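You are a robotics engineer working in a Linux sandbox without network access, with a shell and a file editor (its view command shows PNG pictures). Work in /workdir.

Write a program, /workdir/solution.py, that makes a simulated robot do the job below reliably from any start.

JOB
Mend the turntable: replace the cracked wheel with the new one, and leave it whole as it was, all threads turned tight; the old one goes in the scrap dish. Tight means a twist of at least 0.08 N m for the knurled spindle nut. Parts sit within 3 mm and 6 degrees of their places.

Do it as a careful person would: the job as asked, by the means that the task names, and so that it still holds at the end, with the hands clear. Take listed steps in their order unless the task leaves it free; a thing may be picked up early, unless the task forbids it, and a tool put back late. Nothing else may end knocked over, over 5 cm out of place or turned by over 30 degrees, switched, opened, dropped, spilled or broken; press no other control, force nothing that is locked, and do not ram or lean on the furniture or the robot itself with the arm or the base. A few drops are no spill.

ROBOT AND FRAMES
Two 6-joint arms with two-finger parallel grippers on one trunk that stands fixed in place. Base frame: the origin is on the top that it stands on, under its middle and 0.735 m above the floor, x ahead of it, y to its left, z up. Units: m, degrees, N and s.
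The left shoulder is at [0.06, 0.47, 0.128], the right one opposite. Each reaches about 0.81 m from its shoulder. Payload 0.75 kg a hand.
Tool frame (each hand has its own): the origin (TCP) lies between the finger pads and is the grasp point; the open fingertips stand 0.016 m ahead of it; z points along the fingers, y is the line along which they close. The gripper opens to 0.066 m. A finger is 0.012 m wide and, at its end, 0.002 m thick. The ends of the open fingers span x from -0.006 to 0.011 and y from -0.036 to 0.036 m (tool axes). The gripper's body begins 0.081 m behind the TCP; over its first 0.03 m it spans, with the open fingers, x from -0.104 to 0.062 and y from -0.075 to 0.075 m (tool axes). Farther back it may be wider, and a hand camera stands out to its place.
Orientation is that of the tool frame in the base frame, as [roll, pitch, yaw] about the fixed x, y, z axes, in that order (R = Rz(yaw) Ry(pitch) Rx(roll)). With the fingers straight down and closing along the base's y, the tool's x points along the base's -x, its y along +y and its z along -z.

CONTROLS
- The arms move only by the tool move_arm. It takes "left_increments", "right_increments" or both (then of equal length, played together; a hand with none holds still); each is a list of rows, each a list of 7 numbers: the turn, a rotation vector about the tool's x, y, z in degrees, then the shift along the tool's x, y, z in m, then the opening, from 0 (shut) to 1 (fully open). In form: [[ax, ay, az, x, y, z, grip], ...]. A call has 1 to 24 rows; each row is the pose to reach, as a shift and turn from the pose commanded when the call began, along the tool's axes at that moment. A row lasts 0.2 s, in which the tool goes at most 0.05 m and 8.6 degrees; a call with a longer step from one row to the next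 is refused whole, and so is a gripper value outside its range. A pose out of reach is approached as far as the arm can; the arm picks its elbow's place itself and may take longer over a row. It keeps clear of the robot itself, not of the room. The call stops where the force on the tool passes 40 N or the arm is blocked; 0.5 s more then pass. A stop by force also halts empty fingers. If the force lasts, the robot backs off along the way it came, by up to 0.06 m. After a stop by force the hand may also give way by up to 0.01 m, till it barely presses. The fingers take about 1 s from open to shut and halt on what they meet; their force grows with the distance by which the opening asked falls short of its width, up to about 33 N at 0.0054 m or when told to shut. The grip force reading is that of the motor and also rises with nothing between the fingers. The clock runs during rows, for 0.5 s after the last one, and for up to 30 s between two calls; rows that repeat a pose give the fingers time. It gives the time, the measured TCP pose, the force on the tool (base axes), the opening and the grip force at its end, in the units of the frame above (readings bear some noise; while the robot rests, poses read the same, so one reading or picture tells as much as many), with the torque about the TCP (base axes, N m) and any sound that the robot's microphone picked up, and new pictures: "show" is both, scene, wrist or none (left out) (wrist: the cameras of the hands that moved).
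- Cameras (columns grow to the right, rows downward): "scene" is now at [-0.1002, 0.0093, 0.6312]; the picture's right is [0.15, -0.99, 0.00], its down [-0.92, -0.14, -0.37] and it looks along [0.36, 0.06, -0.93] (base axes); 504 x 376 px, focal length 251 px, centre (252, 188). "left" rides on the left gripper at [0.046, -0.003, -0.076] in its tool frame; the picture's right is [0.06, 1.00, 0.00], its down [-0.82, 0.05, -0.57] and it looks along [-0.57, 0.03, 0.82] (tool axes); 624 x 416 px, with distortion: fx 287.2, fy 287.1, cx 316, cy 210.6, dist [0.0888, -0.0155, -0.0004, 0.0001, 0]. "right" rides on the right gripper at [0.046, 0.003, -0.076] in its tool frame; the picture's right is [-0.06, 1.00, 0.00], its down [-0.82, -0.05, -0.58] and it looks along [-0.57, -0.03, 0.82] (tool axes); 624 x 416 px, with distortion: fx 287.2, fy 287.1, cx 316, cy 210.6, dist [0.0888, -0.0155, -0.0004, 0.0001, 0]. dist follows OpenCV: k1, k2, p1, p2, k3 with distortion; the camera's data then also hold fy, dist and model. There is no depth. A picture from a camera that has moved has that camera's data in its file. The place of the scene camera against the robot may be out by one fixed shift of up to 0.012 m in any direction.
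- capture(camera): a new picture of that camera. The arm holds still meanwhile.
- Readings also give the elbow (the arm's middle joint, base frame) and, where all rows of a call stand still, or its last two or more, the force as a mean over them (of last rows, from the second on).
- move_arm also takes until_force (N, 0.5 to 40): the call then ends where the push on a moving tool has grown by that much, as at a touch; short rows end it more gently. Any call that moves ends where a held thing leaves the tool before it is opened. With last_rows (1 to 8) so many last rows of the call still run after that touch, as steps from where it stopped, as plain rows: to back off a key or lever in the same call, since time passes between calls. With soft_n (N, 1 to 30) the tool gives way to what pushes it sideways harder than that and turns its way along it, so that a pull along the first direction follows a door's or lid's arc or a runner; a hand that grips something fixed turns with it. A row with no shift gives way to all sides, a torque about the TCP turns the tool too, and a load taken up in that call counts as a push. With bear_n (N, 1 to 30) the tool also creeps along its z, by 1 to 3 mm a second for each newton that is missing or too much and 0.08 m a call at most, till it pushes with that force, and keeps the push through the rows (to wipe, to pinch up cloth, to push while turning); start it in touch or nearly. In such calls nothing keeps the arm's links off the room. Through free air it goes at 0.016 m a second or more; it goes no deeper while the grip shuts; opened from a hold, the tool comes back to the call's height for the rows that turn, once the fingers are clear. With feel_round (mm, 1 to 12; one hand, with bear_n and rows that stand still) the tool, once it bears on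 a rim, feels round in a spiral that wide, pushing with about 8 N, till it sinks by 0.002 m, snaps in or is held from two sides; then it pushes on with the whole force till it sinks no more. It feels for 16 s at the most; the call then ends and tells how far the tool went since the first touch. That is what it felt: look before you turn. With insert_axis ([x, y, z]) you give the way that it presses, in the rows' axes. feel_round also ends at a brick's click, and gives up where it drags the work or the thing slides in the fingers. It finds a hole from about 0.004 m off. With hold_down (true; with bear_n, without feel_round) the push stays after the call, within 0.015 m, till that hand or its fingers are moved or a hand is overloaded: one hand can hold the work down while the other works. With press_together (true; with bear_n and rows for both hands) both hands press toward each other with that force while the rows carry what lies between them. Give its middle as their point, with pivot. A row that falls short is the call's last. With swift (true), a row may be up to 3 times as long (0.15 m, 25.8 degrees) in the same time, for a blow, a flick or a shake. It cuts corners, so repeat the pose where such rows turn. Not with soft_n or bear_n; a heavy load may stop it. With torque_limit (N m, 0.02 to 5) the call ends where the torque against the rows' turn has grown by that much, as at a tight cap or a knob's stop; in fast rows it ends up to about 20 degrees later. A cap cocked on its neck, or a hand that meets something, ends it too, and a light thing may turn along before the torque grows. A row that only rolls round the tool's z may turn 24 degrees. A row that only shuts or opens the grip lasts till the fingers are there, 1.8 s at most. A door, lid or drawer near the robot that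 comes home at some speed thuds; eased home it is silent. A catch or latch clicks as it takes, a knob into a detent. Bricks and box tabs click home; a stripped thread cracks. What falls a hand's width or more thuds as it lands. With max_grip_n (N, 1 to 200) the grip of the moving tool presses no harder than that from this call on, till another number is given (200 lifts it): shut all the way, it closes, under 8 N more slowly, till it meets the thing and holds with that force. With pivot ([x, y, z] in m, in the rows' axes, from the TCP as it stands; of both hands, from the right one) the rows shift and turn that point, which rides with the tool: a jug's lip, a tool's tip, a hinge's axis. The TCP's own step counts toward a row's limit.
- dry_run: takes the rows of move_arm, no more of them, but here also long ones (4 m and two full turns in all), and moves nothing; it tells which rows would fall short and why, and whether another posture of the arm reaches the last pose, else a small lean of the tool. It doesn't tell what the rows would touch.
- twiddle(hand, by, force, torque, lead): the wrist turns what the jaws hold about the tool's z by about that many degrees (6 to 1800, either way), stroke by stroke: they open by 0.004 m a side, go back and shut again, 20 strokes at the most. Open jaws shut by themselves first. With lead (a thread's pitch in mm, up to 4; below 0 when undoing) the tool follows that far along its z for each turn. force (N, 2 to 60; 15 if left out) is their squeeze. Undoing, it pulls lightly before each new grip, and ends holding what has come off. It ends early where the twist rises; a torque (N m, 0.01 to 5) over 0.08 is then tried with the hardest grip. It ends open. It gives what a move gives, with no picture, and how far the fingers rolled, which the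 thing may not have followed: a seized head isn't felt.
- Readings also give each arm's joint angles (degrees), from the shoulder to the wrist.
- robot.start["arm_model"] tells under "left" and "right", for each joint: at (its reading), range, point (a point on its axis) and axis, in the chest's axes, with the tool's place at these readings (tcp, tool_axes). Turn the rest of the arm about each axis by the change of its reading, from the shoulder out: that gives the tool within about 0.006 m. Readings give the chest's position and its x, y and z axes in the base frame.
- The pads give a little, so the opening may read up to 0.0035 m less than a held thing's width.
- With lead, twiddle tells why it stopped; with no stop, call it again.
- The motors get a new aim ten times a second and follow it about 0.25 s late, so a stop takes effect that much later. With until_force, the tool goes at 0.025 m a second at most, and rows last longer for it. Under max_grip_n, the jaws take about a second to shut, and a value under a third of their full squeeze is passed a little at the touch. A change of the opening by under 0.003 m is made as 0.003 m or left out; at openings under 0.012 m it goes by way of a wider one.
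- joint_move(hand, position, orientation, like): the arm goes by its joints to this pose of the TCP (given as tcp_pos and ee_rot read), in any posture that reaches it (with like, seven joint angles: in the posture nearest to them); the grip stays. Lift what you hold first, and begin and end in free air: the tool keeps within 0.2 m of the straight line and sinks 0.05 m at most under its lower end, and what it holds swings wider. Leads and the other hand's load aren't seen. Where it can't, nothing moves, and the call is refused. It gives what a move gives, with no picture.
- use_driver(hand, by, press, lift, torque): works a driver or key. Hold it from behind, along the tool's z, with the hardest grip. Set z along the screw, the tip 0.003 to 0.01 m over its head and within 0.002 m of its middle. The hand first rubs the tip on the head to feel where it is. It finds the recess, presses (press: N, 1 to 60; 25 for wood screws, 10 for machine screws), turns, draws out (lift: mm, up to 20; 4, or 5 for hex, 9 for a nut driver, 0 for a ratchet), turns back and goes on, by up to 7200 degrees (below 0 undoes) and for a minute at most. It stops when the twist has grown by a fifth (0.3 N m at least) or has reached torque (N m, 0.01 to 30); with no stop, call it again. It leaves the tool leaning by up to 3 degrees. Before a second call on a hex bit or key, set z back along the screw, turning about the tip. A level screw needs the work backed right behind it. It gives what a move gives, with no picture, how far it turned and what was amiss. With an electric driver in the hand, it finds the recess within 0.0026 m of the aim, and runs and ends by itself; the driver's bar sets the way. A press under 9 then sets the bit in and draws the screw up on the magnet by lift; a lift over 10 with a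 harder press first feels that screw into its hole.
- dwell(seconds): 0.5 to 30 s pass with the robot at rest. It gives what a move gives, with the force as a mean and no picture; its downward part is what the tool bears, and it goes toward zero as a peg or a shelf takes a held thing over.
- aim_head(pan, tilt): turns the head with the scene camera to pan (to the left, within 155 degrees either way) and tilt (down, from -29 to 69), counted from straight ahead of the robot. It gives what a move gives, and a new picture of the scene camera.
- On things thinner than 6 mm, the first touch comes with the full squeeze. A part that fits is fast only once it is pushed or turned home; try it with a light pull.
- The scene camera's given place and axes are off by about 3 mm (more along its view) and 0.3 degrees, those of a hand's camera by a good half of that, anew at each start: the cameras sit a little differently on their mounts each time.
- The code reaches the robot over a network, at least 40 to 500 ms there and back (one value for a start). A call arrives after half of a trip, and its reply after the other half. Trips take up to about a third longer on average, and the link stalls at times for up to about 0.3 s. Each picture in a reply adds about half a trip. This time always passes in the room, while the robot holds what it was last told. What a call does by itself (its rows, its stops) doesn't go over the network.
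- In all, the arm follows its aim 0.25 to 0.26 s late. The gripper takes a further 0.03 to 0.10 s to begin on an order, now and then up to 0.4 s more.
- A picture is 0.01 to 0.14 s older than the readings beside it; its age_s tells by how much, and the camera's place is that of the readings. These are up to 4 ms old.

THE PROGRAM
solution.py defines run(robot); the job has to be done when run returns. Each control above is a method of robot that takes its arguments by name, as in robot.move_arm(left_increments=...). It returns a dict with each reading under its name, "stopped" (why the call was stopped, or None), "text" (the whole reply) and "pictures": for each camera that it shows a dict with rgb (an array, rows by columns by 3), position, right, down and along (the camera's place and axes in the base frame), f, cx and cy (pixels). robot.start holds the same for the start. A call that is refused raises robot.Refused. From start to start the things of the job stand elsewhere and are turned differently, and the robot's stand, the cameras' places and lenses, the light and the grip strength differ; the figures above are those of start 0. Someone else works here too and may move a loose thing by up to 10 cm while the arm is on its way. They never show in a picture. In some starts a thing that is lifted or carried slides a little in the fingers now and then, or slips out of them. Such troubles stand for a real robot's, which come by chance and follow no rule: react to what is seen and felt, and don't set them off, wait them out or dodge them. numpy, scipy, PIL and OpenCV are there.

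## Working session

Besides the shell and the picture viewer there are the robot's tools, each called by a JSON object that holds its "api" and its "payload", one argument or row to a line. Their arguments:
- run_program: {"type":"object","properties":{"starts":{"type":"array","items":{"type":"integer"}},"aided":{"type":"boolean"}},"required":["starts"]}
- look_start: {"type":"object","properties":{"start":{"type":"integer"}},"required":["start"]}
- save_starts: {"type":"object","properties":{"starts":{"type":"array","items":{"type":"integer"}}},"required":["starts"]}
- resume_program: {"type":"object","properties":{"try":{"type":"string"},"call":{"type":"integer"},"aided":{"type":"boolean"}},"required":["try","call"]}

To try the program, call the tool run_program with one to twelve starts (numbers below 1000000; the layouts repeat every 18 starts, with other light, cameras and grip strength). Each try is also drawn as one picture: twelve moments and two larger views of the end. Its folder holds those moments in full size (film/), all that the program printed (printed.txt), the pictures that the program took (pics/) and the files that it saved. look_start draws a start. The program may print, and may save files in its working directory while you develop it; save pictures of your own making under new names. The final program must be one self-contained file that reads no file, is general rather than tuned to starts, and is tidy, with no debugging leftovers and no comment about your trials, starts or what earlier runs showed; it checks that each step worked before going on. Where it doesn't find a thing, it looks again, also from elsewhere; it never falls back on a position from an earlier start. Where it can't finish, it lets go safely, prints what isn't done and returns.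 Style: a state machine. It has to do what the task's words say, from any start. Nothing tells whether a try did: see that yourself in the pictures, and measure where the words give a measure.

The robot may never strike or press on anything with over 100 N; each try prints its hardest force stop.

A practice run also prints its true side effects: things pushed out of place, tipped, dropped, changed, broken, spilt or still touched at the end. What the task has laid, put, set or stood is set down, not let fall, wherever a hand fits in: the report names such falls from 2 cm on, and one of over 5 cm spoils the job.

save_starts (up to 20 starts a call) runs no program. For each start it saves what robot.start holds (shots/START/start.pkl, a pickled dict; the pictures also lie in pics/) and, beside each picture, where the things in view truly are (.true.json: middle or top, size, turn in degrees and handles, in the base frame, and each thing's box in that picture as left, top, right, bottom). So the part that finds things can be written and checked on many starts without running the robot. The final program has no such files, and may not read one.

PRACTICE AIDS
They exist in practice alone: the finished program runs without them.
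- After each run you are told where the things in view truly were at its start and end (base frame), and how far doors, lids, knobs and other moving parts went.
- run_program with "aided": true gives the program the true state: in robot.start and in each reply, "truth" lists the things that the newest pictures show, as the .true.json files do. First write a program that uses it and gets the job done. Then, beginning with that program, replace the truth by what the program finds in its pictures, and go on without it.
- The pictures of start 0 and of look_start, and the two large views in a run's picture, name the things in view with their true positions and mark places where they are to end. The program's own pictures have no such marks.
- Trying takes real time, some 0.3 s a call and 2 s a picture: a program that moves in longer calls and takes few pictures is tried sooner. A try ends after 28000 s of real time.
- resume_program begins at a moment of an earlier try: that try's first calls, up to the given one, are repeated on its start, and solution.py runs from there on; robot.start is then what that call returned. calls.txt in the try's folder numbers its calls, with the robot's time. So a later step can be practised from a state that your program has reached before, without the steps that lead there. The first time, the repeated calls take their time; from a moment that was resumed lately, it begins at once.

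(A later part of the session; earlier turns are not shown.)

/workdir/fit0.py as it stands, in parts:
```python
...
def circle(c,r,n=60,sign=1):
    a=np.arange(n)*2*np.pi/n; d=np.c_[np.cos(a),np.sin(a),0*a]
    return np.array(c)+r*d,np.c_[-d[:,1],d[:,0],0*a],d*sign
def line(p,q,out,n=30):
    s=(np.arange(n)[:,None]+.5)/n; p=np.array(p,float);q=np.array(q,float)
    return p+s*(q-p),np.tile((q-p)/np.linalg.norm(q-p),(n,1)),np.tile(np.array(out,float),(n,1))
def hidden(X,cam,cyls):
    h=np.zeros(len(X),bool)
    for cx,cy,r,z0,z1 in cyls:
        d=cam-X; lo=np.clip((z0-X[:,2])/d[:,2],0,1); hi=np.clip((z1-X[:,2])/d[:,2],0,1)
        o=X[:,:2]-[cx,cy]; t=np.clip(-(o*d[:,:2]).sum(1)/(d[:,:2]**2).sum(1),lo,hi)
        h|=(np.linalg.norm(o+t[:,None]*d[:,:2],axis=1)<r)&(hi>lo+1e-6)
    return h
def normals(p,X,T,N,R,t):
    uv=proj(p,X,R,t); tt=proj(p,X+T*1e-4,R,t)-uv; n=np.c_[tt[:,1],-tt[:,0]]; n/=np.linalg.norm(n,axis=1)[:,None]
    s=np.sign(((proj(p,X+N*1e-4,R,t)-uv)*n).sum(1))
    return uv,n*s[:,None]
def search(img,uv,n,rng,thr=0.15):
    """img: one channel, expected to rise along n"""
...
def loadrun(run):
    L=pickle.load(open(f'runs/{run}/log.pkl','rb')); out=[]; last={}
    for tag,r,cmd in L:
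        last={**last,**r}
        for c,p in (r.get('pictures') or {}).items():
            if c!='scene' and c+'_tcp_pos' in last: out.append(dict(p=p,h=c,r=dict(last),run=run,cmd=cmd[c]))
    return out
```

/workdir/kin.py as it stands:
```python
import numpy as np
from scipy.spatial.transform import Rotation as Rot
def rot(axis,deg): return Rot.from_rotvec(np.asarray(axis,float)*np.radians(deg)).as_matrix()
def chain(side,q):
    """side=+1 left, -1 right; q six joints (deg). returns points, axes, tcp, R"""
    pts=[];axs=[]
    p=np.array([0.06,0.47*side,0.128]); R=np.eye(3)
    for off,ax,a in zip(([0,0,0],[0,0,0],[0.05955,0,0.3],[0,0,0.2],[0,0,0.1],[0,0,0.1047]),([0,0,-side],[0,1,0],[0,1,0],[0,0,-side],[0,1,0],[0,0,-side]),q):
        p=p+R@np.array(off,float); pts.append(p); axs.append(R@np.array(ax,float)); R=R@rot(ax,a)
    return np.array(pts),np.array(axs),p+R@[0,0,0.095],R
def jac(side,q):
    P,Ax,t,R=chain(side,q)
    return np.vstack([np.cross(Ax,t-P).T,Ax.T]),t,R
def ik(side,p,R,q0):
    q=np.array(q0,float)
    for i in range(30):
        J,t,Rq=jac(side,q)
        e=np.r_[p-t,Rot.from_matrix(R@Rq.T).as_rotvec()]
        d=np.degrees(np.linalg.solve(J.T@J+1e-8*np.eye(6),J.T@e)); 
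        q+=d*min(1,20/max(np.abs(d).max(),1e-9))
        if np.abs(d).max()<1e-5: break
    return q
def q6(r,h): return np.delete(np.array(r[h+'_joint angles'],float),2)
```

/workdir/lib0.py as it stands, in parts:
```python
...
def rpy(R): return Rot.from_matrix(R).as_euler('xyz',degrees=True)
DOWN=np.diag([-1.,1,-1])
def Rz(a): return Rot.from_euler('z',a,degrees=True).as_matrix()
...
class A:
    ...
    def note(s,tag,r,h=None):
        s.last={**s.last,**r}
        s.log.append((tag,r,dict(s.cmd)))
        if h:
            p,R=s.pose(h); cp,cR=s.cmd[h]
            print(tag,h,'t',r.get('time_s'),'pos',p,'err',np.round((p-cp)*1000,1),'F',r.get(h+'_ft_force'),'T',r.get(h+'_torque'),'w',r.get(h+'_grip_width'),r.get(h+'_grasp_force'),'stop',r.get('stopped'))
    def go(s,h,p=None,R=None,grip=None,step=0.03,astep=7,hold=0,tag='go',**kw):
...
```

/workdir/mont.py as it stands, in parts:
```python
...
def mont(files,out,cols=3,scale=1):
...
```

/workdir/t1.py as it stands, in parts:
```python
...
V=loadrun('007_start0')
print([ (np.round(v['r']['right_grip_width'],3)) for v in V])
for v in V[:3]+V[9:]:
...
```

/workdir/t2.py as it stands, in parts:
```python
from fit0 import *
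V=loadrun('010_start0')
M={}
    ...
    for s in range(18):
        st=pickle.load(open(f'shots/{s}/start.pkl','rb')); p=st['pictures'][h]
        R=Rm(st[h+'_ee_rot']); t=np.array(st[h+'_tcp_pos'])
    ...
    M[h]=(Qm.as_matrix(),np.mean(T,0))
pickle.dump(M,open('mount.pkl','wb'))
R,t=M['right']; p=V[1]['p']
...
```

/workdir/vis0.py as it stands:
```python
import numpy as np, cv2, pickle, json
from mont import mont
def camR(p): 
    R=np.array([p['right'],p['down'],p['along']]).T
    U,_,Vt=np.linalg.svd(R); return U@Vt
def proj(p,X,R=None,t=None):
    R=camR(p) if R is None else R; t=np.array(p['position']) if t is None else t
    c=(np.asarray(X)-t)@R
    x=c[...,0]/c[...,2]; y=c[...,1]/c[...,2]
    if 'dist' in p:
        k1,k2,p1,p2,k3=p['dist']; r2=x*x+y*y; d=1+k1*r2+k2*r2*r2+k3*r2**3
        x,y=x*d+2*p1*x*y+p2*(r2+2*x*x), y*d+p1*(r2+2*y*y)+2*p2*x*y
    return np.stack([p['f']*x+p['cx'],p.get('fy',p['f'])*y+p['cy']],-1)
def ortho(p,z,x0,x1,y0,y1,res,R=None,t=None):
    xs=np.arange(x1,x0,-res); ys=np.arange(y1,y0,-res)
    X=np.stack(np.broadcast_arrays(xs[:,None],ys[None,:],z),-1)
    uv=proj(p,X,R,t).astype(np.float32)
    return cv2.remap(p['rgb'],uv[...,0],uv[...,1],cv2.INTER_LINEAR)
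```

```bash
cd /workdir; cat > t3.py <<'E'
from fit0 import *
from scipy.sparse import lil_matrix
M=pickle.load(open('mount.pkl','rb'))
obs=[(0,v['h'],v['r'][v['h']+'_grip_width'],v['p']) for v in loadrun('010_start0')[:12]]
for s in range(1,18):
    st=pickle.load(open(f'shots/{s}/start.pkl','rb'))
    for h in('left','right'): obs.append((s,h,0.0659,st['pictures'][h]))
keys=sorted({(s,h) for s,h,_,_ in obs})
g0=np.array([8.6,0,17.7,-1.7,0.2,18.8,-10,0,15,25.])
def fingers(g,w):
    out=[]
    for s in(-1,1):
        P=lambda x,dy,z:np.array([x,s*(w*500+dy),z])/1000
        A,B,C,D=P(*g[:3]),P(*g[3:6]),P(g[6],g[7],-40),P(g[8],g[9],-20)
        out+=[line(A+.15*(B-A),A+.85*(B-A),[0,-s,0],8),line(B+.05*(C-B),C,[0,-s,0],25),line(A+.05*(D-A),A+.8*(D-A),[1,0,1],20)]
    return [np.vstack(a) for a in zip(*out)]
def cam(h,d): return M[h][0]@Rot.from_rotvec(d[3:],degrees=True).as_matrix(),M[h][1]+d[:3]/1000
x=np.r_[g0,np.zeros(6*len(keys))]
for it,rng in enumerate([30,20,14,10,6,4,3,3]):
    meas=[]
    use=obs[:12] if it<2 else obs
    for s,h,w,p in use:
        k=keys.index((s,h)); R,t=cam(h,x[10+6*k:16+6*k]); X,T,N=fingers(x[:10],w)
        uv,n=normals(p,X,T,N,R,t); d,ok=search(p['rgb'].astype(float).mean(2),uv,n,rng,0.3)
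        ok&=(uv[:,0]>5)&(uv[:,0]<619)&(uv[:,1]<410)
        meas.append((k,h,w,p,ok,(uv+d[:,None]*n)[ok],n[ok]))
    def f(x):
        r=[((proj(p,fingers(x[:10],w)[0][ok],*cam(h,x[10+6*k:16+6*k]))-q)*n).sum(1)/0.5 for k,h,w,p,ok,q,n in meas]
        return np.concatenate(r+[(x[10:].reshape(-1,6)/[1.7,1.7,1.7,.17,.17,.17]).ravel()])
    n=len(f(x)); S=lil_matrix((n,len(x))); i=0
    for k,h,w,p,ok,q,nn in meas: S[i:i+ok.sum(),:10]=1; S[i:i+ok.sum(),10+6*k:16+6*k]=1; i+=ok.sum()
    for j in range(len(x)-10): S[i+j,10+j]=1
    r=least_squares(f,x,jac_sparsity=S,loss='soft_l1' if it<4 else 'cauchy',f_scale=2,x_scale='jac',max_nfev=40,tr_options=dict(atol=1e-10,btol=1e-10)); x=r.x
    print(rng,x[:10],np.median(np.abs(r.fun[:i]))*.5,i)
D=x[10:].reshape(-1,6)
for h in('left','right'):
    d=D[[k[1]==h for k in keys]]; print(h,d.mean(0),d.std(0)); print(d[:4])
ims=[]
for j in(1,8,15,20):
    k,h,w,p,ok,q,n=meas[j]; im=(255*(p['rgb'][...,::-1]/255.)**0.6).astype(np.uint8).copy()
    for u in proj(p,fingers(x[:10],w)[0],*cam(h,x[10+6*k:16+6*k])): cv2.circle(im,tuple(np.int32(np.round(u))),1,(0,0,255),-1)
    ims.append(im[100:])
mont(ims,'v/a.png',2,1)
E
time python3 t3.py
```

```text
30 [  8.88   0.16  17.72  -0.81  -0.33  15.98 -19.45   4.42  15.92  16.99] 0.21639437044415777 1261
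20 [  9.02   0.04  15.65  -1.06  -0.16  14.87 -21.66   5.58  15.27  18.27] 0.1162776092680422 1261
14 [  8.21   0.15  15.97  -1.67  -0.19  15.05 -22.13   5.56  14.79  18.1 ] 0.09156707969749744 4451
10 [  8.22   0.14  15.83  -1.69  -0.19  14.97 -22.14   5.56  14.78  17.98] 0.08020887013284034 4520
6 [  8.22   0.14  15.83  -1.7   -0.19  14.95 -22.11   5.56  14.78  17.98] 0.07695771795387246 4525
4 [  8.22   0.14  15.84  -1.7   -0.19  14.96 -22.11   5.56  14.79  17.97] 0.07539260466059008 4521
3 [  8.22   0.14  15.84  -1.7   -0.19  14.96 -22.11   5.56  14.79  17.96] 0.07537677441594054 4518
3 [  8.22   0.14  15.84  -1.7   -0.19  14.96 -22.11   5.56  14.79  17.96] 0.075384324614121 4516
left [ 0.62  1.17  0.59 -0.02  0.23  0.05] [1.08 0.81 1.59 0.07 0.07 0.09]
[[-0.59  1.62  1.55 -0.2   0.34  0.15]
 [-0.39  1.52 -2.23 -0.04  0.16  0.08]
 [ 1.32  0.62  0.4  -0.09  0.21  0.01]
 [ 0.26  0.37  0.52 -0.05  0.24 -0.03]]
right [-0.7   0.72 -0.37  0.   -0.17  0.06] [1.49 1.3  2.53 0.1  0.32 0.2 ]
[[-0.4   0.59 -3.16 -0.11 -0.16 -0.17]
 [-0.23  2.5  -3.99 -0.01 -0.2   0.2 ]
 [-3.15 -2.76  1.91  0.01 -0.18 -0.02]
 [ 0.42 -0.   -0.83 -0.01 -0.06 -0.06]]
real	0m40.087s
user	0m39.741s
sys	0m0.130s
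```

View /workdir/v/a.png

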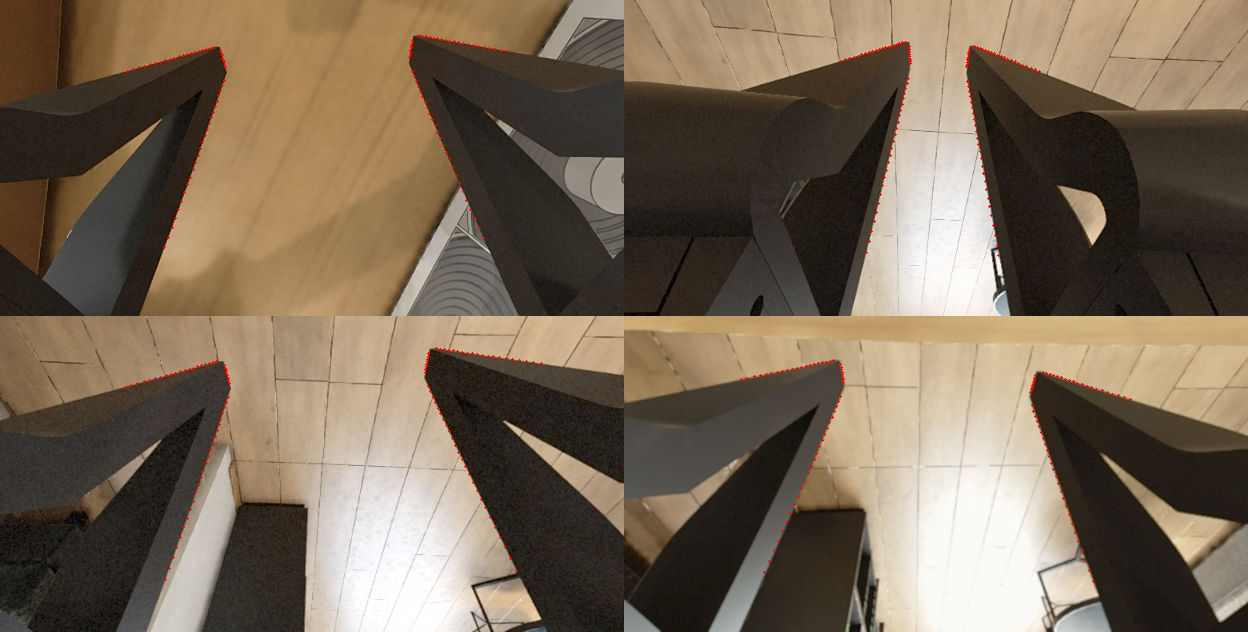

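```bash
cd /workdir; cat >> fit0.py <<'E'
MOUNT=pickle.load(open('mount.pkl','rb'))
FG=np.array([[8.2,.14,15.84],[-1.7,-.19,14.96],[-22.1,5.56,-40],[14.8,17.96,-20]])/1000
def fingers(w):
    out=[]
    for s in(-1,1):
        A,B,C,D=(FG+[0,w/2,0])*[1,s,1]
        out+=[line(A+.15*(B-A),A+.85*(B-A),[0,-s,0],8),line(B+.05*(C-B),C,[0,-s,0],25),line(A+.05*(D-A),A+.8*(D-A),[1,0,1],20)]
    return [np.vstack(a) for a in zip(*out)]
def fmask(Xt,w,c,m=0.025):
    ab=lambda X:np.c_[(c[0]-X[:,0]),X[:,1]-c[1]]/np.maximum(X[:,2]-c[2],1e-4)[:,None]
    a,b=ab(Xt).T; h=np.zeros(len(a),bool)
    for s in(-1,1):
        A,B,C,D=(FG+[0,w/2,0])*[1,s,1]; P=ab(np.array([A,B,C,C+.4*(C-B),D]))*[1,s]
        h|=(s*b>np.interp(a,P[:4,0],P[:4,1])-m)&(a>np.interp(s*b,P[[0,4],1],P[[0,4],0])-m)
    return h
def mountfit(h,views):
    x=np.zeros(6); cam=lambda d:(MOUNT[h][0]@Rot.from_rotvec(d[3:],degrees=True).as_matrix(),MOUNT[h][1]+d[:3]/1000)
    for rng in(20,12,6,3):
        meas=[]
        for p,w in views:
            X,T,N=fingers(w); uv,n=normals(p,X,T,N,*cam(x)); d,ok=search(p['rgb'].astype(float).mean(2),uv,n,rng,0.3); ok&=uv[:,1]<410
            meas.append((p,X[ok],(uv+d[:,None]*n)[ok],n[ok]))
        f=lambda x:np.concatenate([((proj(p,X,*cam(x))-q)*n).sum(1)/.5 for p,X,q,n in meas]+[x/[1.7,1.7,1.7,.17,.17,.17]])
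        x=least_squares(f,x,loss='cauchy',f_scale=rng/2).x
    return cam(x)
def readpose(v):
    p=v['p']; R0,t0=MOUNT[v['h']]; R=camR(p)@R0.T; return R,np.array(p['position'])-R@t0
E
cat > t4.py <<'E'
from fit0 import *
from scipy.sparse import lil_matrix
Vm=loadrun('010_start0')
Rc,tc=mountfit('right',[(v['p'],v['r']['right_grip_width']) for v in Vm[1:12:2]])
V=[]
a=loadrun('003_start0'); V+=[(v,1) for v in a[:2]]
V+=[(v,1) for v in loadrun('004_start0')[-4:]]
V+=[(v,1) for v in loadrun('006_start0')]
a=loadrun('007_start0'); V+=[(v,1) for v in a[:5]]+[(v,0) for v in a[9:]]
V+=[(v,0) for v in loadrun('009_start0')[:7]]
names='zp u0 u1 v zm rm rh zn rn zw rw'.split()
g0=np.array([42,-101,171,101,86,84,18,112,11,118,26.])
def model(g,wt):
    zp,u0,u1,v,zm,rm,rh,zn,rn,zw,rw=g/1000
    F=[(circle([0,0,zm],rm,120),0)]
    F+=[(line([u0,s*v,zp],[u1,s*v,zp],[0,-s,0],50),0) for s in(-1,1)]+[(line([u0,-v,zp],[u0,v,zp],[1,0,0],40),0),(line([u1,-v,zp],[u1,v,zp],[-1,0,0],40),0)]
    if wt: F+=[(circle([0,0,zw],rw,40,-1),0)]
    else: F+=[(circle([0,0,.1],rh,40,-1),0),(circle([0,0,zn],rn,40,-1),1)]
    X,T,N=[np.vstack(a) for a in zip(*[f for f,c in F])]
    return X,T,N,np.concatenate([[c]*len(f[0]) for f,c in F])
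def pose(v,d):
    R,t=readpose(v); Rt=Rz(102).T; R=Rt@R; t=Rt@(t-[0.201,-0.158,0])
    return Rot.from_rotvec(d[3:],degrees=True).as_matrix()@R,t+d[:3]/1000
G=len(g0); x=np.r_[g0,np.zeros(6*len(V))]
for it,rng in enumerate([25,20,14,10,6,4,3,2,2]):
    meas=[]
    for k,(v,wt) in enumerate(V):
        p=v['p']; Rt,tt=pose(v,x[G+6*k:G+6+6*k]); R,t=Rt@Rc,tt+Rt@tc
        X,T,N,ch=model(x[:G],wt); uv,n=normals(p,X,T,N,R,t); rgb=p['rgb'].astype(float)
        d,ok=search(rgb[...,1],uv,n,rng,0.15); d2,ok2=search(np.maximum(rgb[...,0]-rgb[...,2],0),uv,n,rng,0.15); d=np.where(ch,d2,d); ok=np.where(ch,ok2,ok)
        ok&=(uv[:,0]>3)&(uv[:,0]<620)&(uv[:,1]<412)&(uv[:,1]>3)&(((X-t)@R)[:,2]>0.03)&~fmask((X-tt)@Rt,v['r']['right_grip_width'],tc)
        ok&=~hidden(X+[0,0,.0005],t,[(0,0,.09,.06,x[4]/1000-.0005)]+([(0,0,.0275,.1,x[9]/1000-.0005),(0,0,.016,.11,.134)] if wt else [(0,0,.012,.1,.1115)]))
        meas.append((k,v,wt,ok,(uv+d[:,None]*n)[ok],n[ok]))
    def f(x):
        r=[];Ms=[model(x[:G],w)[0] for w in(0,1)]
        for k,v,wt,ok,q,n in meas:
            Rt,tt=pose(v,x[G+6*k:G+6+6*k]); r.append(((proj(v['p'],Ms[wt][ok],Rt@Rc,tt+Rt@tc)-q)*n).sum(1)/0.5)
        return np.concatenate(r+[(x[G:].reshape(-1,6)/[10,10,10,3,3,3]).ravel(),(x[:G]-g0)/(0.05 if it<1 else 5),[(x[7]-112)*10,(x[1]+x[2]-70)*3,(x[2]-x[1]-2*x[3]-70)*3]])
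    n=len(f(x)); S=lil_matrix((n,len(x))); i=0
    for k,v,wt,ok,q,nn in meas: S[i:i+ok.sum(),:G]=1; S[i:i+ok.sum(),G+6*k:G+6+6*k]=1; i+=ok.sum()
    for j in range(len(x)-G): S[i+j,G+j]=1
    S[i+len(x)-G:,:G]=1
    r=least_squares(f,x,jac_sparsity=S,loss='soft_l1' if it<3 else 'cauchy',f_scale=2 if it<6 else 1,x_scale='jac',max_nfev=30,tr_options=dict(atol=1e-10,btol=1e-10)); x=r.x
    print(rng,x[:G],np.median(np.abs(r.fun[:i]))*.5,i)
print(names)
D=x[G:].reshape(-1,6); ims=[]; out=[]
for (k,v,wt,ok,q,n),d in zip(meas,D):
    print(v['run'][:3],q6(v['r'],'right'),Rz(102)@d[:3],Rz(102)@d[3:],ok.sum())
    out.append((v['r'],readpose(v),Rz(102)@d[:3],Rz(102)@d[3:]))
    if k in(0,4,6,len(V)-9,len(V)-8,len(V)-4):
        p=v['p'];im=(255*(p['rgb'][...,::-1]/255.)**0.6).astype(np.uint8).copy(); Rt,tt=pose(v,d)
        for u in proj(p,model(x[:G],wt)[0][ok],Rt@Rc,tt+Rt@tc): cv2.circle(im,tuple(np.int32(np.round(u))),1,(0,0,255),-1)
        ims.append(im)
mont(ims,'v/a.png',3,0.8); pickle.dump(out,open('ba0.pkl','wb'))
E
time python3 t4.py
```

```text
25 [  47.28 -100.35  173.68  100.62   84.97   84.59   17.9   111.92   11.31  117.5    24.86] 0.5246691783839864 5532
20 [ 51.86 -97.52 167.73  97.75  87.23  83.01  18.72 112.58  10.74 115.89  25.65] 0.16833155898735963 5680
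14 [ 51.94 -97.95 168.13  98.21  87.63  83.3   18.89 112.55  10.8  116.55  25.72] 0.12989696211708668 5504
10 [ 51.86 -98.04 167.65  98.25  87.62  83.32  18.9  112.35  10.77 116.57  25.73] 0.08882924441897219 5484
6 [ 51.83 -98.06 167.6   98.27  87.62  83.33  18.9  112.32  10.76 116.62  25.73] 0.0800515792280349 5402
4 [ 51.83 -98.07 167.58  98.27  87.61  83.33  18.9  112.32  10.76 116.61  25.73] 0.07838384283932037 5370
3 [ 51.82 -98.09 167.55  98.27  87.59  83.34  18.9  112.29  10.77 116.6   25.73] 0.07533309096788612 5349
2 [ 51.82 -98.09 167.54  98.27  87.58  83.35  18.9  112.29  10.77 116.6   25.73] 0.07502478475951446 5323
2 [ 51.82 -98.1  167.55  98.27  87.58  83.35  18.9  112.29  10.77 116.6   25.73] 0.07473847798692806 5324
['zp', 'u0', 'u1', 'v', 'zm', 'rm', 'rh', 'zn', 'rn', 'zw', 'rw']
003 [57.7  2.3 95.6 -0.5 81.8 57.6] [-5.29  3.6  -1.37] [ 2.11  0.89 -0.08] 113
003 [ 54.1 -22.2 118.1  -0.7  84.4 123.4] [-5.15  4.68 -1.38] [2.19 0.73 0.01] 81
004 [ -4.7 -37.8 149.4  50.5  80.   69.6] [4.16 2.86 4.48] [ 1.06 -1.41 -1.67] 125
004 [ 14.1 -30.  155.7  61.1  57.8  66.7] [4.18 2.06 3.43] [ 0.78 -0.93 -2.06] 98
004 [ 15.1 -39.7 143.9  51.8  69.7  88.8] [2.52 2.97 3.94] [ 1.81 -0.93 -1.26] 213
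004 [ 50.5 -25.1 131.2  23.3  52.1 129.5] [-1.57  3.97  2.15] [ 1.9   0.19 -0.81] 154
006 [ 65.6  -5.  100.9  -0.8  84.4 -24.4] [-5.76  3.24 -1.58] [1.8  1.39 0.09] 163
006 [ 65.1  -5.  101.1  -0.8  84.1 -24.9] [-5.7   3.19 -1.47] [1.81 1.39 0.07] 164
006 [ 63.5  -4.2 100.6  -0.8  84.1 -26.5] [-5.3   3.12 -1.71] [1.84 1.34 0.08] 165
006 [ 64.7  -4.2 100.6  -0.8  84.1 -25.4] [-5.32  3.   -1.55] [1.82 1.38 0.06] 165
006 [ 66.9  -4.4 101.7  -0.8  84.1 -23.1] [-5.67  3.18 -1.22] [1.77 1.43 0.04] 160
006 [ 65.6  -4.4 101.2  -0.8  84.1 -24.5] [-5.52  3.13 -1.59] [1.79 1.38 0.05] 163
006 [ 66.2  -2.7  99.   -0.8  84.1 -23.9] [-5.55  3.14 -1.62] [1.79 1.39 0.11] 157
006 [ 65.9  -2.9 100.1  -0.8  84.1 -24.1] [-5.47  3.12 -1.46] [1.82 1.39 0.08] 158
006 [ 65.   -5.3 102.6  -0.8  84.  -25. ] [-5.65  3.37 -1.46] [1.78 1.36 0.01] 170
006 [ 65.4  -5.2 101.1  -0.8  84.5 -24.6] [-5.48  3.37 -1.59] [1.82 1.39 0.09] 166
006 [ 65.5  -5.2  99.5  -0.8  86.4 -24.6] [-5.66  3.41 -1.58] [1.82 1.37 0.15] 169
006 [ 65.5  -5.2 100.3  -0.8  85.  -24.6] [-5.87  3.26 -1.71] [1.8  1.4  0.14] 165
006 [ 65.4  -5.  102.5  -0.8  82.3 -24.6] [-5.48  3.31 -1.68] [1.77 1.38 0.03] 164
007 [ 66.1  -3.   84.1  -0.7  99.5 -35.7] [-5.97  3.02 -2.17] [1.68 1.37 0.54] 197
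007 [ 66.2  -3.  100.8  -0.8  81.8 -35.8] [-5.54  3.19 -1.66] [ 1.76  1.4  -0.01] 146
007 [ 66.1  -2.  105.7  -0.8  75.9 -35.8] [-5.24  3.15 -1.4 ] [ 1.7   1.34 -0.2 ] 132
007 [ 66.1  -0.8 109.2  -0.8  71.1 -35.7] [-5.08  3.21 -1.29] [ 1.65  1.28 -0.36] 128
007 [ 65.9  -1.3 109.3  -1.2  70.7 -35.8] [-4.08  3.13 -1.23] [ 0.69  3.19 26.03] 67
007 [ 65.6  -3.3 100.   -0.1  84.4 -36.4] [-5.45  3.15 -1.61] [1.77 1.35 0.02] 192
007 [ 65.5  -1.3 106.2  -0.1  75.5 -36.5] [-5.39  3.34 -1.46] [ 1.71  1.29 -0.23] 177
007 [  60.9  -22.6  129.5    5.7   47.6 -175.6] [-3.34  3.56  1.46] [ 1.67  0.61 -0.55] 212
007 [  64.6  -27.4  144.6   -1.2   22.5 -167. ] [-1.67  2.31  1.81] [ 1.48  0.58 -0.85] 209
009 [ 65.2  -0.2 107.3  -0.1  73.1 -36.8] [-5.49  6.27 -2.26] [-2.32  0.35 -2.01] 115
009 [ 65.2  -0.1 107.5   0.   72.9   2.2] [-5.06  3.28 -1.32] [ 1.8   1.28 -0.33] 181
009 [ 65.1   0.  107.6   0.   72.8  42.3] [-5.35  3.31 -1.16] [ 1.92  1.23 -0.21] 124
009 [ 64.9   0.  107.6   0.1  72.8  82.2] [-5.44  3.34 -1.29] [ 1.96  1.14 -0.43] 148
009 [ 65.    0.  107.6   0.1  72.8 122.2] [-5.34  3.67 -1.08] [ 1.97  1.03 -0.46] 131
009 [  64.9    0.   107.7    0.    72.6 -156.8] [-5.14  3.72 -1.09] [ 1.71  1.   -0.36] 137
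009 [ 65.1   1.2 110.2   0.   68.5 122.9] [-4.97  3.5  -1.15] [ 1.96  0.99 -0.61] 115
real	0m25.115s
user	0m24.143s
sys	0m0.418s
```

View /workdir/v/a.png

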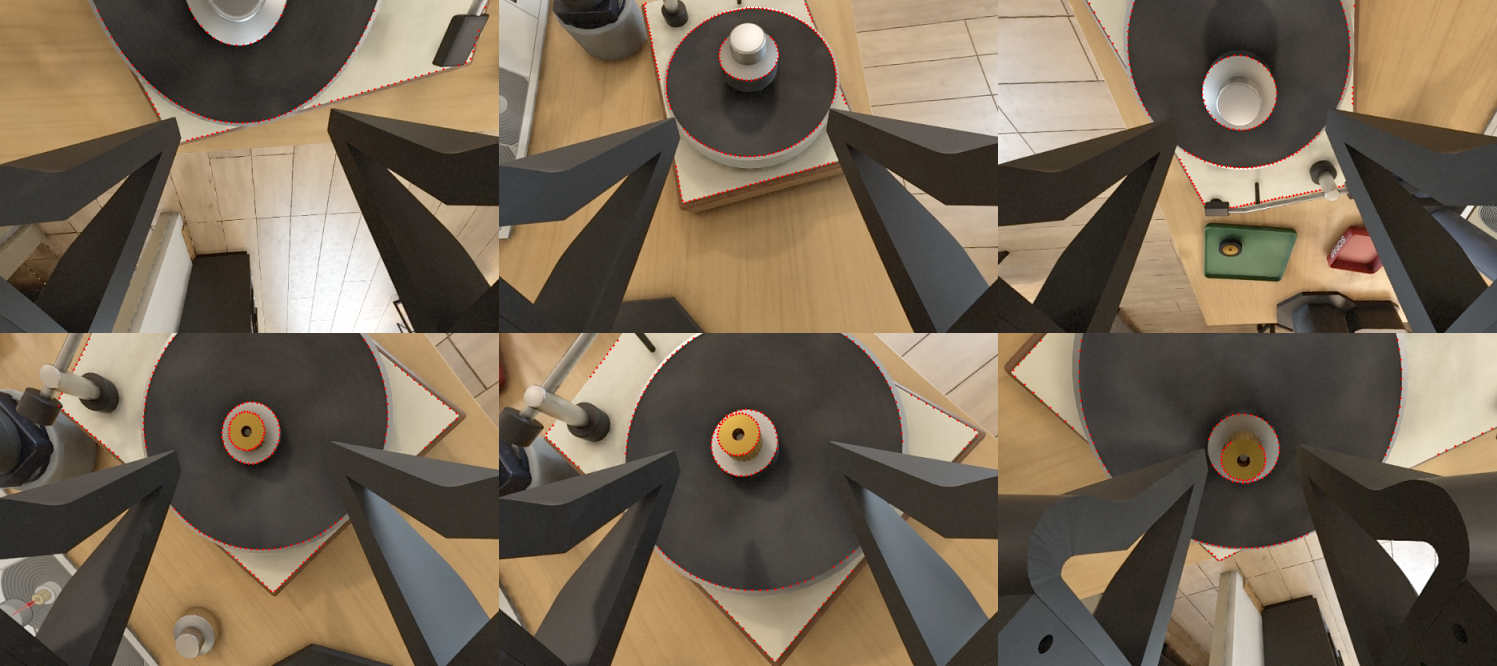

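```bash
cd /workdir; cat > e1.py <<'E'
np.set_printoptions(precision=2,suppress=True,linewidth=200)
def run(robot):
    a=A(robot); h='right'; sd=-1
    def meas(): return ik(sd,*a.pose(h),q6(a.last,h))
    def send(qs,hold=1):
        p0,R0=a.cmd[h]; rows=[]
        for q in qs+[qs[-1]]*hold:
            _,_,p,R=chain(sd,q); rows.append([*map(float,Rot.from_matrix(R0.T@R).as_rotvec(degrees=True)),*map(float,R0.T@(p-p0)),1.0])
        r=robot.move_arm(right_increments=rows); a.cmd[h]=(p,R); a.note('s',r)
        J=jac(sd,meas())[0]; return J.T@np.r_[r['right_mean force'] if 'right_mean force' in r else r['right_ft_force'],r['right_torque']]
    def jm(P,R):
        r=robot.joint_move(hand=h,position=list(P),orientation=list(rpy(R))); a.cmd[h]=(np.array(P),R); a.note('jm',r)
    def loop(P,R,seq):
        q0=ik(sd,np.array(P),R,q6(a.last,h)); S=np.array([1,1,-1,1,1,1]); print('q0',q0)
        for d in seq:
            qp=meas(); tau=send([q0+S*d]); q=meas(); print(f'{d:5}','moved',q-qp,'e',q-q0-S*d,'tau',tau)
    P=[0.2,-0.17,0.2]; R=Rz(90)@DOWN
    a.go(h,[0.2,-0.17,0.25],R); jm(P,R)
    loop(P,R,[0,1.5,1.8,2.0,1.7,1.4,1.1,0.8,0.5,0.2,0,-0.3,-0.6,-2,2,-2,0])
    a.go(h,[0.3,-0.47,0.2],DOWN);a.go(h,[0.3,-0.47,0.08],DOWN);a.go(h,[0.3,-0.47,0.2],DOWN); a.go(h,[0.0,-0.25,0.2],R); a.go(h,P,R)
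    loop(P,R,[2,2.2,-2,-2.2,0])
    P=[0.2,0.03,0.16]; a.go(h,[0.2,0.03,0.2],R); jm(P,R); loop(P,R,[2,2.2,-2,-2.2,0])
    P=[0.27,-0.47,0.06]; R=DOWN; a.go(h,[0.2,0.03,0.2]); a.go(h,[0.27,-0.47,0.2],R); jm(P,R); loop(P,R,[2,2.2,-2,-2.2,0])
E
cat lib0.py kin.py e1.py > solution.py
```

```text
(no output)
```

{"api": "run_program", "payload": {
  "starts": [0,6],
  "aided": true
}}

```text
start 0: the program crashed; ended at 48 s after 34 calls; force stops 0; side effects: none; picture: runs/011_start0/film.png
truly, at the start (base frame, m): turntable middle [0.194, -0.124, 0.054], turned 102.0 degrees; new wheel middle [0.25, 0.163, 0.017], turned 80.0 degrees; platter middle [0.201, -0.158, 0.08], turned 102.0 degrees; record weight middle [0.201, -0.158, 0.117], turned 102.0 degrees; turntable scrap top [0.0, 0.194, 0.004], turned 73.0 degrees; spares tray middle [0.222, 0.203, 0.006], turned 80.0 degrees
truly, at the end (base frame, m): turntable middle [0.194, -0.124, 0.054], turned 102.0 degrees; new wheel middle [0.25, 0.163, 0.017], turned 80.0 degrees; platter middle [0.201, -0.158, 0.08], turned 102.0 degrees; record weight middle [0.201, -0.158, 0.117], turned 102.0 degrees; turntable scrap top [0.0, 0.194, 0.004], turned 73.0 degrees; spares tray middle [0.222, 0.203, 0.006], turned 80.0 degrees; scrap dish middle [0.0, 0.194, 0.011], turned 73.0 degrees; turntable leaflet middle [-0.192, -0.088, 0.133], turned 93.0 degrees
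0.47  0.19] err [-2.5 -1.7 -9.7] F [-0.1, 0.8, -10.4] T [-0.08, -0.29, -0.02] w 0.0659 0.0 stop None
go right t 34.0 pos [ 0.   -0.25  0.2 ] err [ 3.  -4.9 -3. ] F [3.1, -10.5, -6.9] T [-0.37, -0.02, -0.07] w 0.0659 0.0 stop None
go right t 36.4 pos [ 0.2  -0.17  0.19] err [-3.7 -2.1 -5.7] F [-5.1, -11.7, -6.7] T [0.01, 0.01, 0.01] w 0.0659 0.0 stop None
q0 [ 64.98  -5.07 101.27  -0.    83.8  -25.02]
    2 moved [ 1.58  2.26 -2.19  1.95  1.83  1.41] e [ 0.1   0.27  0.9  -0.2  -0.46  0.05] tau [ 0.09  1.33  5.33 -0.19  2.43 -0.05]
  2.2 moved [ 0.23  0.15 -0.22  0.11  0.33  0.13] e [ 0.13  0.23  0.87 -0.29 -0.33 -0.02] tau [ 0.27  1.12  4.97 -0.07  2.34 -0.06]
   -2 moved [-4.31 -2.61  3.22 -3.76 -3.72 -3.92] e [ 0.01  1.82 -0.11  0.15  0.14  0.26] tau [ 1.1  -0.48 -4.96  0.7  -2.7   0.04]
 -2.2 moved [-0.11 -0.32  0.38 -0.27 -0.44 -0.47] e [ 0.1   1.7   0.07  0.08 -0.1  -0.01] tau [ 0.38 -0.39 -4.94  0.25 -2.73  0.04]
    0 moved [ 1.86  0.75 -1.57  2.04  1.97  1.97] e [-0.24  0.25  0.7  -0.08 -0.33 -0.23] tau [-0.28  1.37  5.32 -0.34  2.42 -0.06]
go right t 44.2 pos [0.2  0.03 0.19] err [ 2.4 -3.3 -8.1] F [-8.0, -26.9, -11.6] T [0.21, -0.14, 0.02] w 0.0659 0.0 stop None
q0 [ 74.36  34.73  51.63  -0.    93.64 -15.64]
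    2 moved [ 2.15  0.99 -1.3   1.63  1.84  1.92] e [-0.03  0.53  0.5  -0.39  0.05 -0.26] tau [ 0.12  4.14  7.71 -0.14  5.23 -0.04]
  2.2 moved [ 0.12 -0.13  0.22  0.23 -0.15  0.14] e [-0.11  0.2   0.92 -0.37 -0.3  -0.32] tau [-0.39  1.39  4.32 -0.33  3.46 -0.  ]
Traceback (most recent call last):
  File "solution.py", line 103, in run
    P=[0.2,0.03,0.16]; a.go(h,[0.2,0.03,0.2],R); jm(P,R); loop(P,R,[2,2.2,-2,-2.2,0])
                                                          ~~~~^^^^^^^^^^^^^^^^^^^^^^^
  File "solution.py", line 97, in loop
    qp=meas(); tau=send([q0+S*d]); q=meas(); print(f'{d:5}','moved',q-qp,'e',q-q0-S*d,'tau',tau)
                   ~~~~^^^^^^^^^^
  File "solution.py", line 90, in send
    r=robot.move_arm(right_increments=rows); a.cmd[h]=(p,R); a.note('s',r)
Refused: row 1 steps farther than a row can; nothing moved

start 6: the program crashed; ended at 46 s after 34 calls; force stops 0; side effects: none; picture: runs/011_start6/film.png
truly, at the start (base frame, m): turntable middle [0.175, -0.192, 0.054], turned 91.0 degrees; new wheel middle [0.251, 0.159, 0.017], turned 103.0 degrees; platter middle [0.176, -0.227, 0.08], turned 91.0 degrees; record weight middle [0.176, -0.227, 0.117], turned 91.0 degrees; turntable scrap top [0.002, 0.167, 0.004], turned 104.0 degrees; spares tray middle [0.209, 0.185, 0.006], turned 103.0 degrees
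truly, at the end (base frame, m): turntable middle [0.175, -0.192, 0.054], turned 91.0 degrees; new wheel middle [0.251, 0.159, 0.017], turned 103.0 degrees; platter middle [0.176, -0.227, 0.08], turned 91.0 degrees; record weight middle [0.176, -0.227, 0.117], turned 91.0 degrees; turntable scrap top [0.002, 0.167, 0.004], turned 104.0 degrees; spares tray middle [0.209, 0.185, 0.006], turned 103.0 degrees; scrap dish middle [0.002, 0.167, 0.011], turned 104.0 degrees; turntable leaflet middle [-0.196, -0.086, 0.133], turned 94.0 degrees
.5 pos [ 0.3  -0.47  0.19] err [ -2.1   1.1 -10.7] F [1.7, -0.4, -6.7] T [-0.04, -0.37, 0.01] w 0.066 0.0 stop None
go right t 32.8 pos [ 0.   -0.25  0.2 ] err [ 4.7 -4.4 -4.8] F [2.2, -7.5, -4.2] T [-0.36, -0.21, -0.06] w 0.066 0.1 stop None
go right t 35.1 pos [ 0.2  -0.17  0.2 ] err [-3.3 -3.1 -4.7] F [-5.3, -10.6, -6.5] T [0.23, -0.04, -0.04] w 0.066 0.0 stop None
q0 [ 64.98  -5.07 101.27  -0.    83.8  -25.02]
    2 moved [ 1.5   2.1  -2.13  1.67  2.04  1.48] e [-0.27 -0.12  1.02 -0.22 -0.18 -0.31] tau [-0.17  0.65  3.6  -0.32  1.63 -0.01]
  2.2 moved [ 0.45  0.16 -0.18  0.02  0.01  0.34] e [-0.03 -0.16  1.04 -0.41 -0.37 -0.16] tau [-0.45  0.91  4.15 -0.44  1.82  0.  ]
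   -2 moved [-3.85 -2.63  3.38 -3.69 -3.52 -3.97] e [0.32 1.41 0.21 0.1  0.32 0.07] tau [ 0.5  -0.26 -4.35  0.31 -2.36 -0.  ]
 -2.2 moved [-0.19 -0.01  0.01 -0.14  0.04 -0.08] e [0.33 1.6  0.03 0.17 0.55 0.19] tau [ 0.52  0.33 -3.61  0.35 -2.3   0.03]
    0 moved [ 1.79  0.27 -1.11  1.87  1.45  2.05] e [-0.08 -0.33  1.12 -0.16 -0.2   0.04] tau [-0.35  1.03  4.29 -0.33  1.85 -0.03]
go right t 42.6 pos [0.2  0.03 0.19] err [-0.2 -1.7 -6.4] F [-5.9, -23.0, -9.1] T [0.26, -0.18, 0.01] w 0.066 0.0 stop None
q0 [ 74.36  34.73  51.63  -0.    93.64 -15.64]
    2 moved [ 1.69 -0.03 -1.39  1.93  1.46  1.76] e [-0.28  0.59  0.25 -0.22 -0.03 -0.2 ] tau [-0.39  2.77  6.04 -0.37  4.3   0.  ]
  2.2 moved [ 0.22  0.32 -0.39  0.28  0.23  0.15] e [-0.26  0.71  0.06 -0.15 -0.   -0.25] tau [-0.21  2.53  6.19 -0.3   4.63 -0.03]
Traceback (most recent call last):
  File "solution.py", line 103, in run
    P=[0.2,0.03,0.16]; a.go(h,[0.2,0.03,0.2],R); jm(P,R); loop(P,R,[2,2.2,-2,-2.2,0])
                                                          ~~~~^^^^^^^^^^^^^^^^^^^^^^^
  File "solution.py", line 97, in loop
    qp=meas(); tau=send([q0+S*d]); q=meas(); print(f'{d:5}','moved',q-qp,'e',q-q0-S*d,'tau',tau)
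                   ~~~~^^^^^^^^^^
  File "solution.py", line 90, in send
    r=robot.move_arm(right_increments=rows); a.cmd[h]=(p,R); a.note('s',r)
Refused: row 1 steps farther than a row can; nothing moved
```

```bash
cd /workdir; grep -v '^go' runs/011_start0/printed.txt; grep -v '^go' runs/*_start6/printed.txt | sed -n '1,5p;13,40p' | cut -c1-100
```

```text
q0 [ 64.98  -5.07 101.27   0.    83.8  -25.02]
    0 moved [ 0.03  0.01  0.18 -0.04 -0.1   0.14] e [ 0.32  0.14 -0.2  -0.44  0.29  0.56] tau [ 0.29 -1.8  -2.38  0.06 -0.16  0.01]
  1.5 moved [ 1.1   1.38 -0.25  1.72  0.71  0.84] e [-0.08  0.02  1.06 -0.22 -0.49 -0.09] tau [-0.17  1.11  4.81 -0.34  2.2  -0.05]
  1.8 moved [ 0.47  0.3  -0.39  0.12  0.34  0.47] e [ 0.09  0.02  0.97 -0.4  -0.45  0.07] tau [-0.15  1.22  4.97 -0.31  2.24 -0.08]
  2.0 moved [ 0.18  0.14 -0.15  0.11  0.27  0.08] e [ 0.07 -0.04  1.02 -0.49 -0.38 -0.04] tau [-0.02  1.45  5.39 -0.21  2.39  0.  ]
  1.7 moved [-0.15  0.04 -0.09 -0.    0.05 -0.05] e [ 0.23  0.3   0.63 -0.19 -0.04  0.21] tau [0.28 0.28 2.32 0.08 1.34 0.02]
  1.4 moved [-0.29 -0.04  0.07 -0.01 -0.02 -0.29] e [0.23 0.56 0.4  0.1  0.25 0.22] tau [ 0.39 -0.04  0.22  0.24  0.52  0.07]
  1.1 moved [-0.37  0.07 -0.07 -0.25 -0.2  -0.25] e [0.16 0.92 0.03 0.15 0.34 0.26] tau [-0.18 -0.52 -2.03  0.04 -0.69  0.02]
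  0.8 moved [-0.5  -0.06  0.2  -0.21 -0.43 -0.49] e [-0.04  1.16 -0.07  0.24  0.21  0.07] tau [ 0.35 -0.71 -3.16  0.37 -1.49  0.05]
  0.5 moved [-0.24 -0.01  0.18 -0.27 -0.07 -0.11] e [ 0.03  1.46 -0.19  0.27  0.44  0.27] tau [ 0.33 -0.81 -4.5   0.31 -2.18  0.04]
  0.2 moved [-0.42 -0.13  0.49 -0.35 -0.61 -0.79] e [-0.09  1.62 -0.    0.21  0.14 -0.23] tau [ 0.4  -0.33 -4.72  0.34 -2.64  0.01]
    0 moved [-0.02 -0.23  0.25 -0.33 -0.28 -0.09] e [ 0.09  1.6   0.05  0.09  0.05 -0.11] tau [-0.17 -0.54 -5.21 -0.02 -2.85  0.03]
 -0.3 moved [-0.18 -0.22  0.11 -0.32 -0.15 -0.05] e [ 0.2   1.68 -0.14  0.06  0.2   0.14] tau [ 0.24 -0.44 -4.83  0.23 -2.61  0.05]
 -0.6 moved [-0.34 -0.36  0.29 -0.33 -0.19 -0.4 ] e [ 0.16  1.61 -0.14  0.03  0.31  0.03] tau [ 0.3  -0.55 -5.23  0.29 -2.86  0.03]
   -2 moved [-1.46 -1.23  1.41 -1.28 -1.27 -1.19] e [ 0.11  1.78 -0.14  0.15  0.44  0.25] tau [ 0.28 -0.26 -5.13  0.2  -3.    0.07]
    2 moved [ 3.95  2.34 -3.04  3.56  3.29  3.98] e [ 0.06  0.12  0.82 -0.29 -0.27  0.22] tau [ 0.05  1.44  5.39 -0.23  2.42 -0.05]
   -2 moved [-3.94 -2.6   2.96 -3.47 -3.36 -4.28] e [ 0.11  1.51 -0.21  0.24  0.37 -0.06] tau [ 0.09 -0.63 -5.04  0.11 -2.64  0.08]
    0 moved [ 1.81  0.71 -1.36  1.73  1.74  2.09] e [-0.08  0.22  0.43 -0.02  0.11  0.03] tau [ 0.14  1.4   5.15 -0.05  2.26 -0.07]
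q0 [ 64.98  -5.07 101.27  -0.    83.8  -25.02]
    2 moved [ 1.58  2.26 -2.19  1.95  1.83  1.41] e [ 0.1   0.27  0.9  -0.2  -0.46  0.05] tau [ 0.09  1.33  5.33 -0.19  2.43 -0.05]
  2.2 moved [ 0.23  0.15 -0.22  0.11  0.33  0.13] e [ 0.13  0.23  0.87 -0.29 -0.33 -0.02] tau [ 0.27  1.12  4.97 -0.07  2.34 -0.06]
   -2 moved [-4.31 -2.61  3.22 -3.76 -3.72 -3.92] e [ 0.01  1.82 -0.11  0.15  0.14  0.26] tau [ 1.1  -0.48 -4.96  0.7  -2.7   0.04]
 -2.2 moved [-0.11 -0.32  0.38 -0.27 -0.44 -0.47] e [ 0.1   1.7   0.07  0.08 -0.1  -0.01] tau [ 0.38 -0.39 -4.94  0.25 -2.73  0.04]
    0 moved [ 1.86  0.75 -1.57  2.04  1.97  1.97] e [-0.24  0.25  0.7  -0.08 -0.33 -0.23] tau [-0.28  1.37  5.32 -0.34  2.42 -0.06]
q0 [ 74.36  34.73  51.63  -0.    93.64 -15.64]
    2 moved [ 2.15  0.99 -1.3   1.63  1.84  1.92] e [-0.03  0.53  0.5  -0.39  0.05 -0.26] tau [ 0.12  4.14  7.71 -0.14  5.23 -0.04]
  2.2 moved [ 0.12 -0.13  0.22  0.23 -0.15  0.14] e [-0.11  0.2   0.92 -0.37 -0.3  -0.32] tau [-0.39  1.39  4.32 -0.33  3.46 -0.  ]
Traceback (most recent call last):
  File "solution.py", line 103, in run
    P=[0.2,0.03,0.16]; a.go(h,[0.2,0.03,0.2],R); jm(P,R); loop(P,R,[2,2.2,-2,-2.2,0])
                                                          ~~~~^^^^^^^^^^^^^^^^^^^^^^^
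  File "solution.py", line 97, in loop
    qp=meas(); tau=send([q0+S*d]); q=meas(); print(f'{d:5}','moved',q-qp,'e',q-q0-S*d,'tau',tau)
                   ~~~~^^^^^^^^^^
  File "solution.py", line 90, in send
    r=robot.move_arm(right_increments=rows); a.cmd[h]=(p,R); a.note('s',r)
Refused: row 1 steps farther than a row can; nothing moved
q0 [ 64.98  -5.07 101.27  -0.    83.8  -25.02]
    0 moved [ 0.04 -0.05  0.27  0.04 -0.31  0.04] e [ 0.04  0.1  -0.05 -0.13  0.22  0.15] tau [ 0.03
  1.5 moved [ 1.46  1.32 -0.49  1.31  0.72  1.34] e [ 0.   -0.08  0.95 -0.32 -0.55 -0.01] tau [-0.24
  1.8 moved [ 0.18  0.57 -0.59  0.31  0.58  0.16] e [-0.12  0.19  0.66 -0.31 -0.27 -0.14] tau [-0.29
  2.0 moved [ 0.15 -0.03 -0.02  0.32  0.07  0.12] e [-0.17 -0.04  0.84 -0.19 -0.4  -0.22] tau [-0.15
 -0.3 moved [-0.37 -0.58  0.4  -0.3  -0.39 -0.35] e [0.15 1.57 0.19 0.12 0.11 0.28] tau [ 0.41  0.12
 -0.6 moved [-0.34 -0.07  0.04 -0.33 -0.01 -0.3 ] e [ 0.12  1.81 -0.07  0.09  0.4   0.28] tau [ 0.17
   -2 moved [-1.42 -1.4   1.42 -1.3  -1.56 -1.65] e [ 0.1   1.81 -0.05  0.19  0.23  0.04] tau [ 0.47
    2 moved [ 3.87  2.35 -3.02  3.42  3.32  4.  ] e [-0.03  0.16  0.93 -0.39 -0.45  0.04] tau [-0.36
   -2 moved [-3.95 -2.1   3.14 -3.19 -3.69 -4.  ] e [ 0.02  2.06  0.06  0.42 -0.14  0.04] tau [ 0.43
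    0 moved [ 1.96 -0.01 -0.96  1.19  1.58  1.69] e [-0.02  0.05  1.1  -0.39 -0.56 -0.28] tau [-0.33
q0 [ 64.98  -5.07 101.27  -0.    83.8  -25.02]
    2 moved [ 1.5   2.1  -2.13  1.67  2.04  1.48] e [-0.27 -0.12  1.02 -0.22 -0.18 -0.31] tau [-0.17
  2.2 moved [ 0.45  0.16 -0.18  0.02  0.01  0.34] e [-0.03 -0.16  1.04 -0.41 -0.37 -0.16] tau [-0.45
   -2 moved [-3.85 -2.63  3.38 -3.69 -3.52 -3.97] e [0.32 1.41 0.21 0.1  0.32 0.07] tau [ 0.5  -0.26
 -2.2 moved [-0.19 -0.01  0.01 -0.14  0.04 -0.08] e [0.33 1.6  0.03 0.17 0.55 0.19] tau [ 0.52  0.33
    0 moved [ 1.79  0.27 -1.11  1.87  1.45  2.05] e [-0.08 -0.33  1.12 -0.16 -0.2   0.04] tau [-0.35
q0 [ 74.36  34.73  51.63  -0.    93.64 -15.64]
    2 moved [ 1.69 -0.03 -1.39  1.93  1.46  1.76] e [-0.28  0.59  0.25 -0.22 -0.03 -0.2 ] tau [-0.39
  2.2 moved [ 0.22  0.32 -0.39  0.28  0.23  0.15] e [-0.26  0.71  0.06 -0.15 -0.   -0.25] tau [-0.21
Traceback (most recent call last):
  File "solution.py", line 103, in run
    P=[0.2,0.03,0.16]; a.go(h,[0.2,0.03,0.2],R); jm(P,R); loop(P,R,[2,2.2,-2,-2.2,0])
                                                          ~~~~^^^^^^^^^^^^^^^^^^^^^^^
  File "solution.py", line 97, in loop
    qp=meas(); tau=send([q0+S*d]); q=meas(); print(f'{d:5}','moved',q-qp,'e',q-q0-S*d,'tau',tau)
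                   ~~~~^^^^^^^^^^
  File "solution.py", line 90, in send
    r=robot.move_arm(right_increments=rows); a.cmd[h]=(p,R); a.note('s',r)
```

```bash
cd /workdir; cat > e1.py <<'E'
np.set_printoptions(precision=2,suppress=True,linewidth=200)
def run(robot):
    a=A(robot); h='right'; sd=-1
    P=[0.06,-0.17,0.2]; R=Rz(90)@DOWN
    a.go(h,[0.2,-0.25,0.25],R); a.go(h,P,R)
    def step(d,n=1,hold=0,**kw):
        rows=[[0,0,0,0,d*k/n,0,1.0] for k in range(1,n+1)]; rows+=rows[-1:]*hold
        r=robot.move_arm(right_increments=rows,**kw); a.note('s',r); return r['right_tcp_pos'][0]*1000
    def ser(name,d,N,**kw):
        x=np.array([step(d,**kw) for i in range(N)]); print(name,np.round(x-x[0]-np.arange(N)*-d*1000,1))
    step(-0.01); ser('1mm',-0.001,16); ser('.37mm',-0.00037,20); ser('0',0,12); ser('1mm 5rows',-0.001,12,n=5,hold=2)
    ser('1mm until',-0.001,12,until_force=30)
    print('dwell',[robot.dwell(seconds=0.5)['right_tcp_pos'] for i in range(6)])
    for i in range(4):
        r=robot.move_arm(right_increments=[[0,0,0,0,0,0,1]]*3); print(r['right_tcp_pos'],r['right_ee_rot'],r['right_mean force'],r['right_torque'],[np.round(robot.capture(camera='right')['pictures']['right']['position']*1000,1) for k in range(2)])
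E
cat lib0.py kin.py e1.py > solution.py
```

```text
(no output)
```

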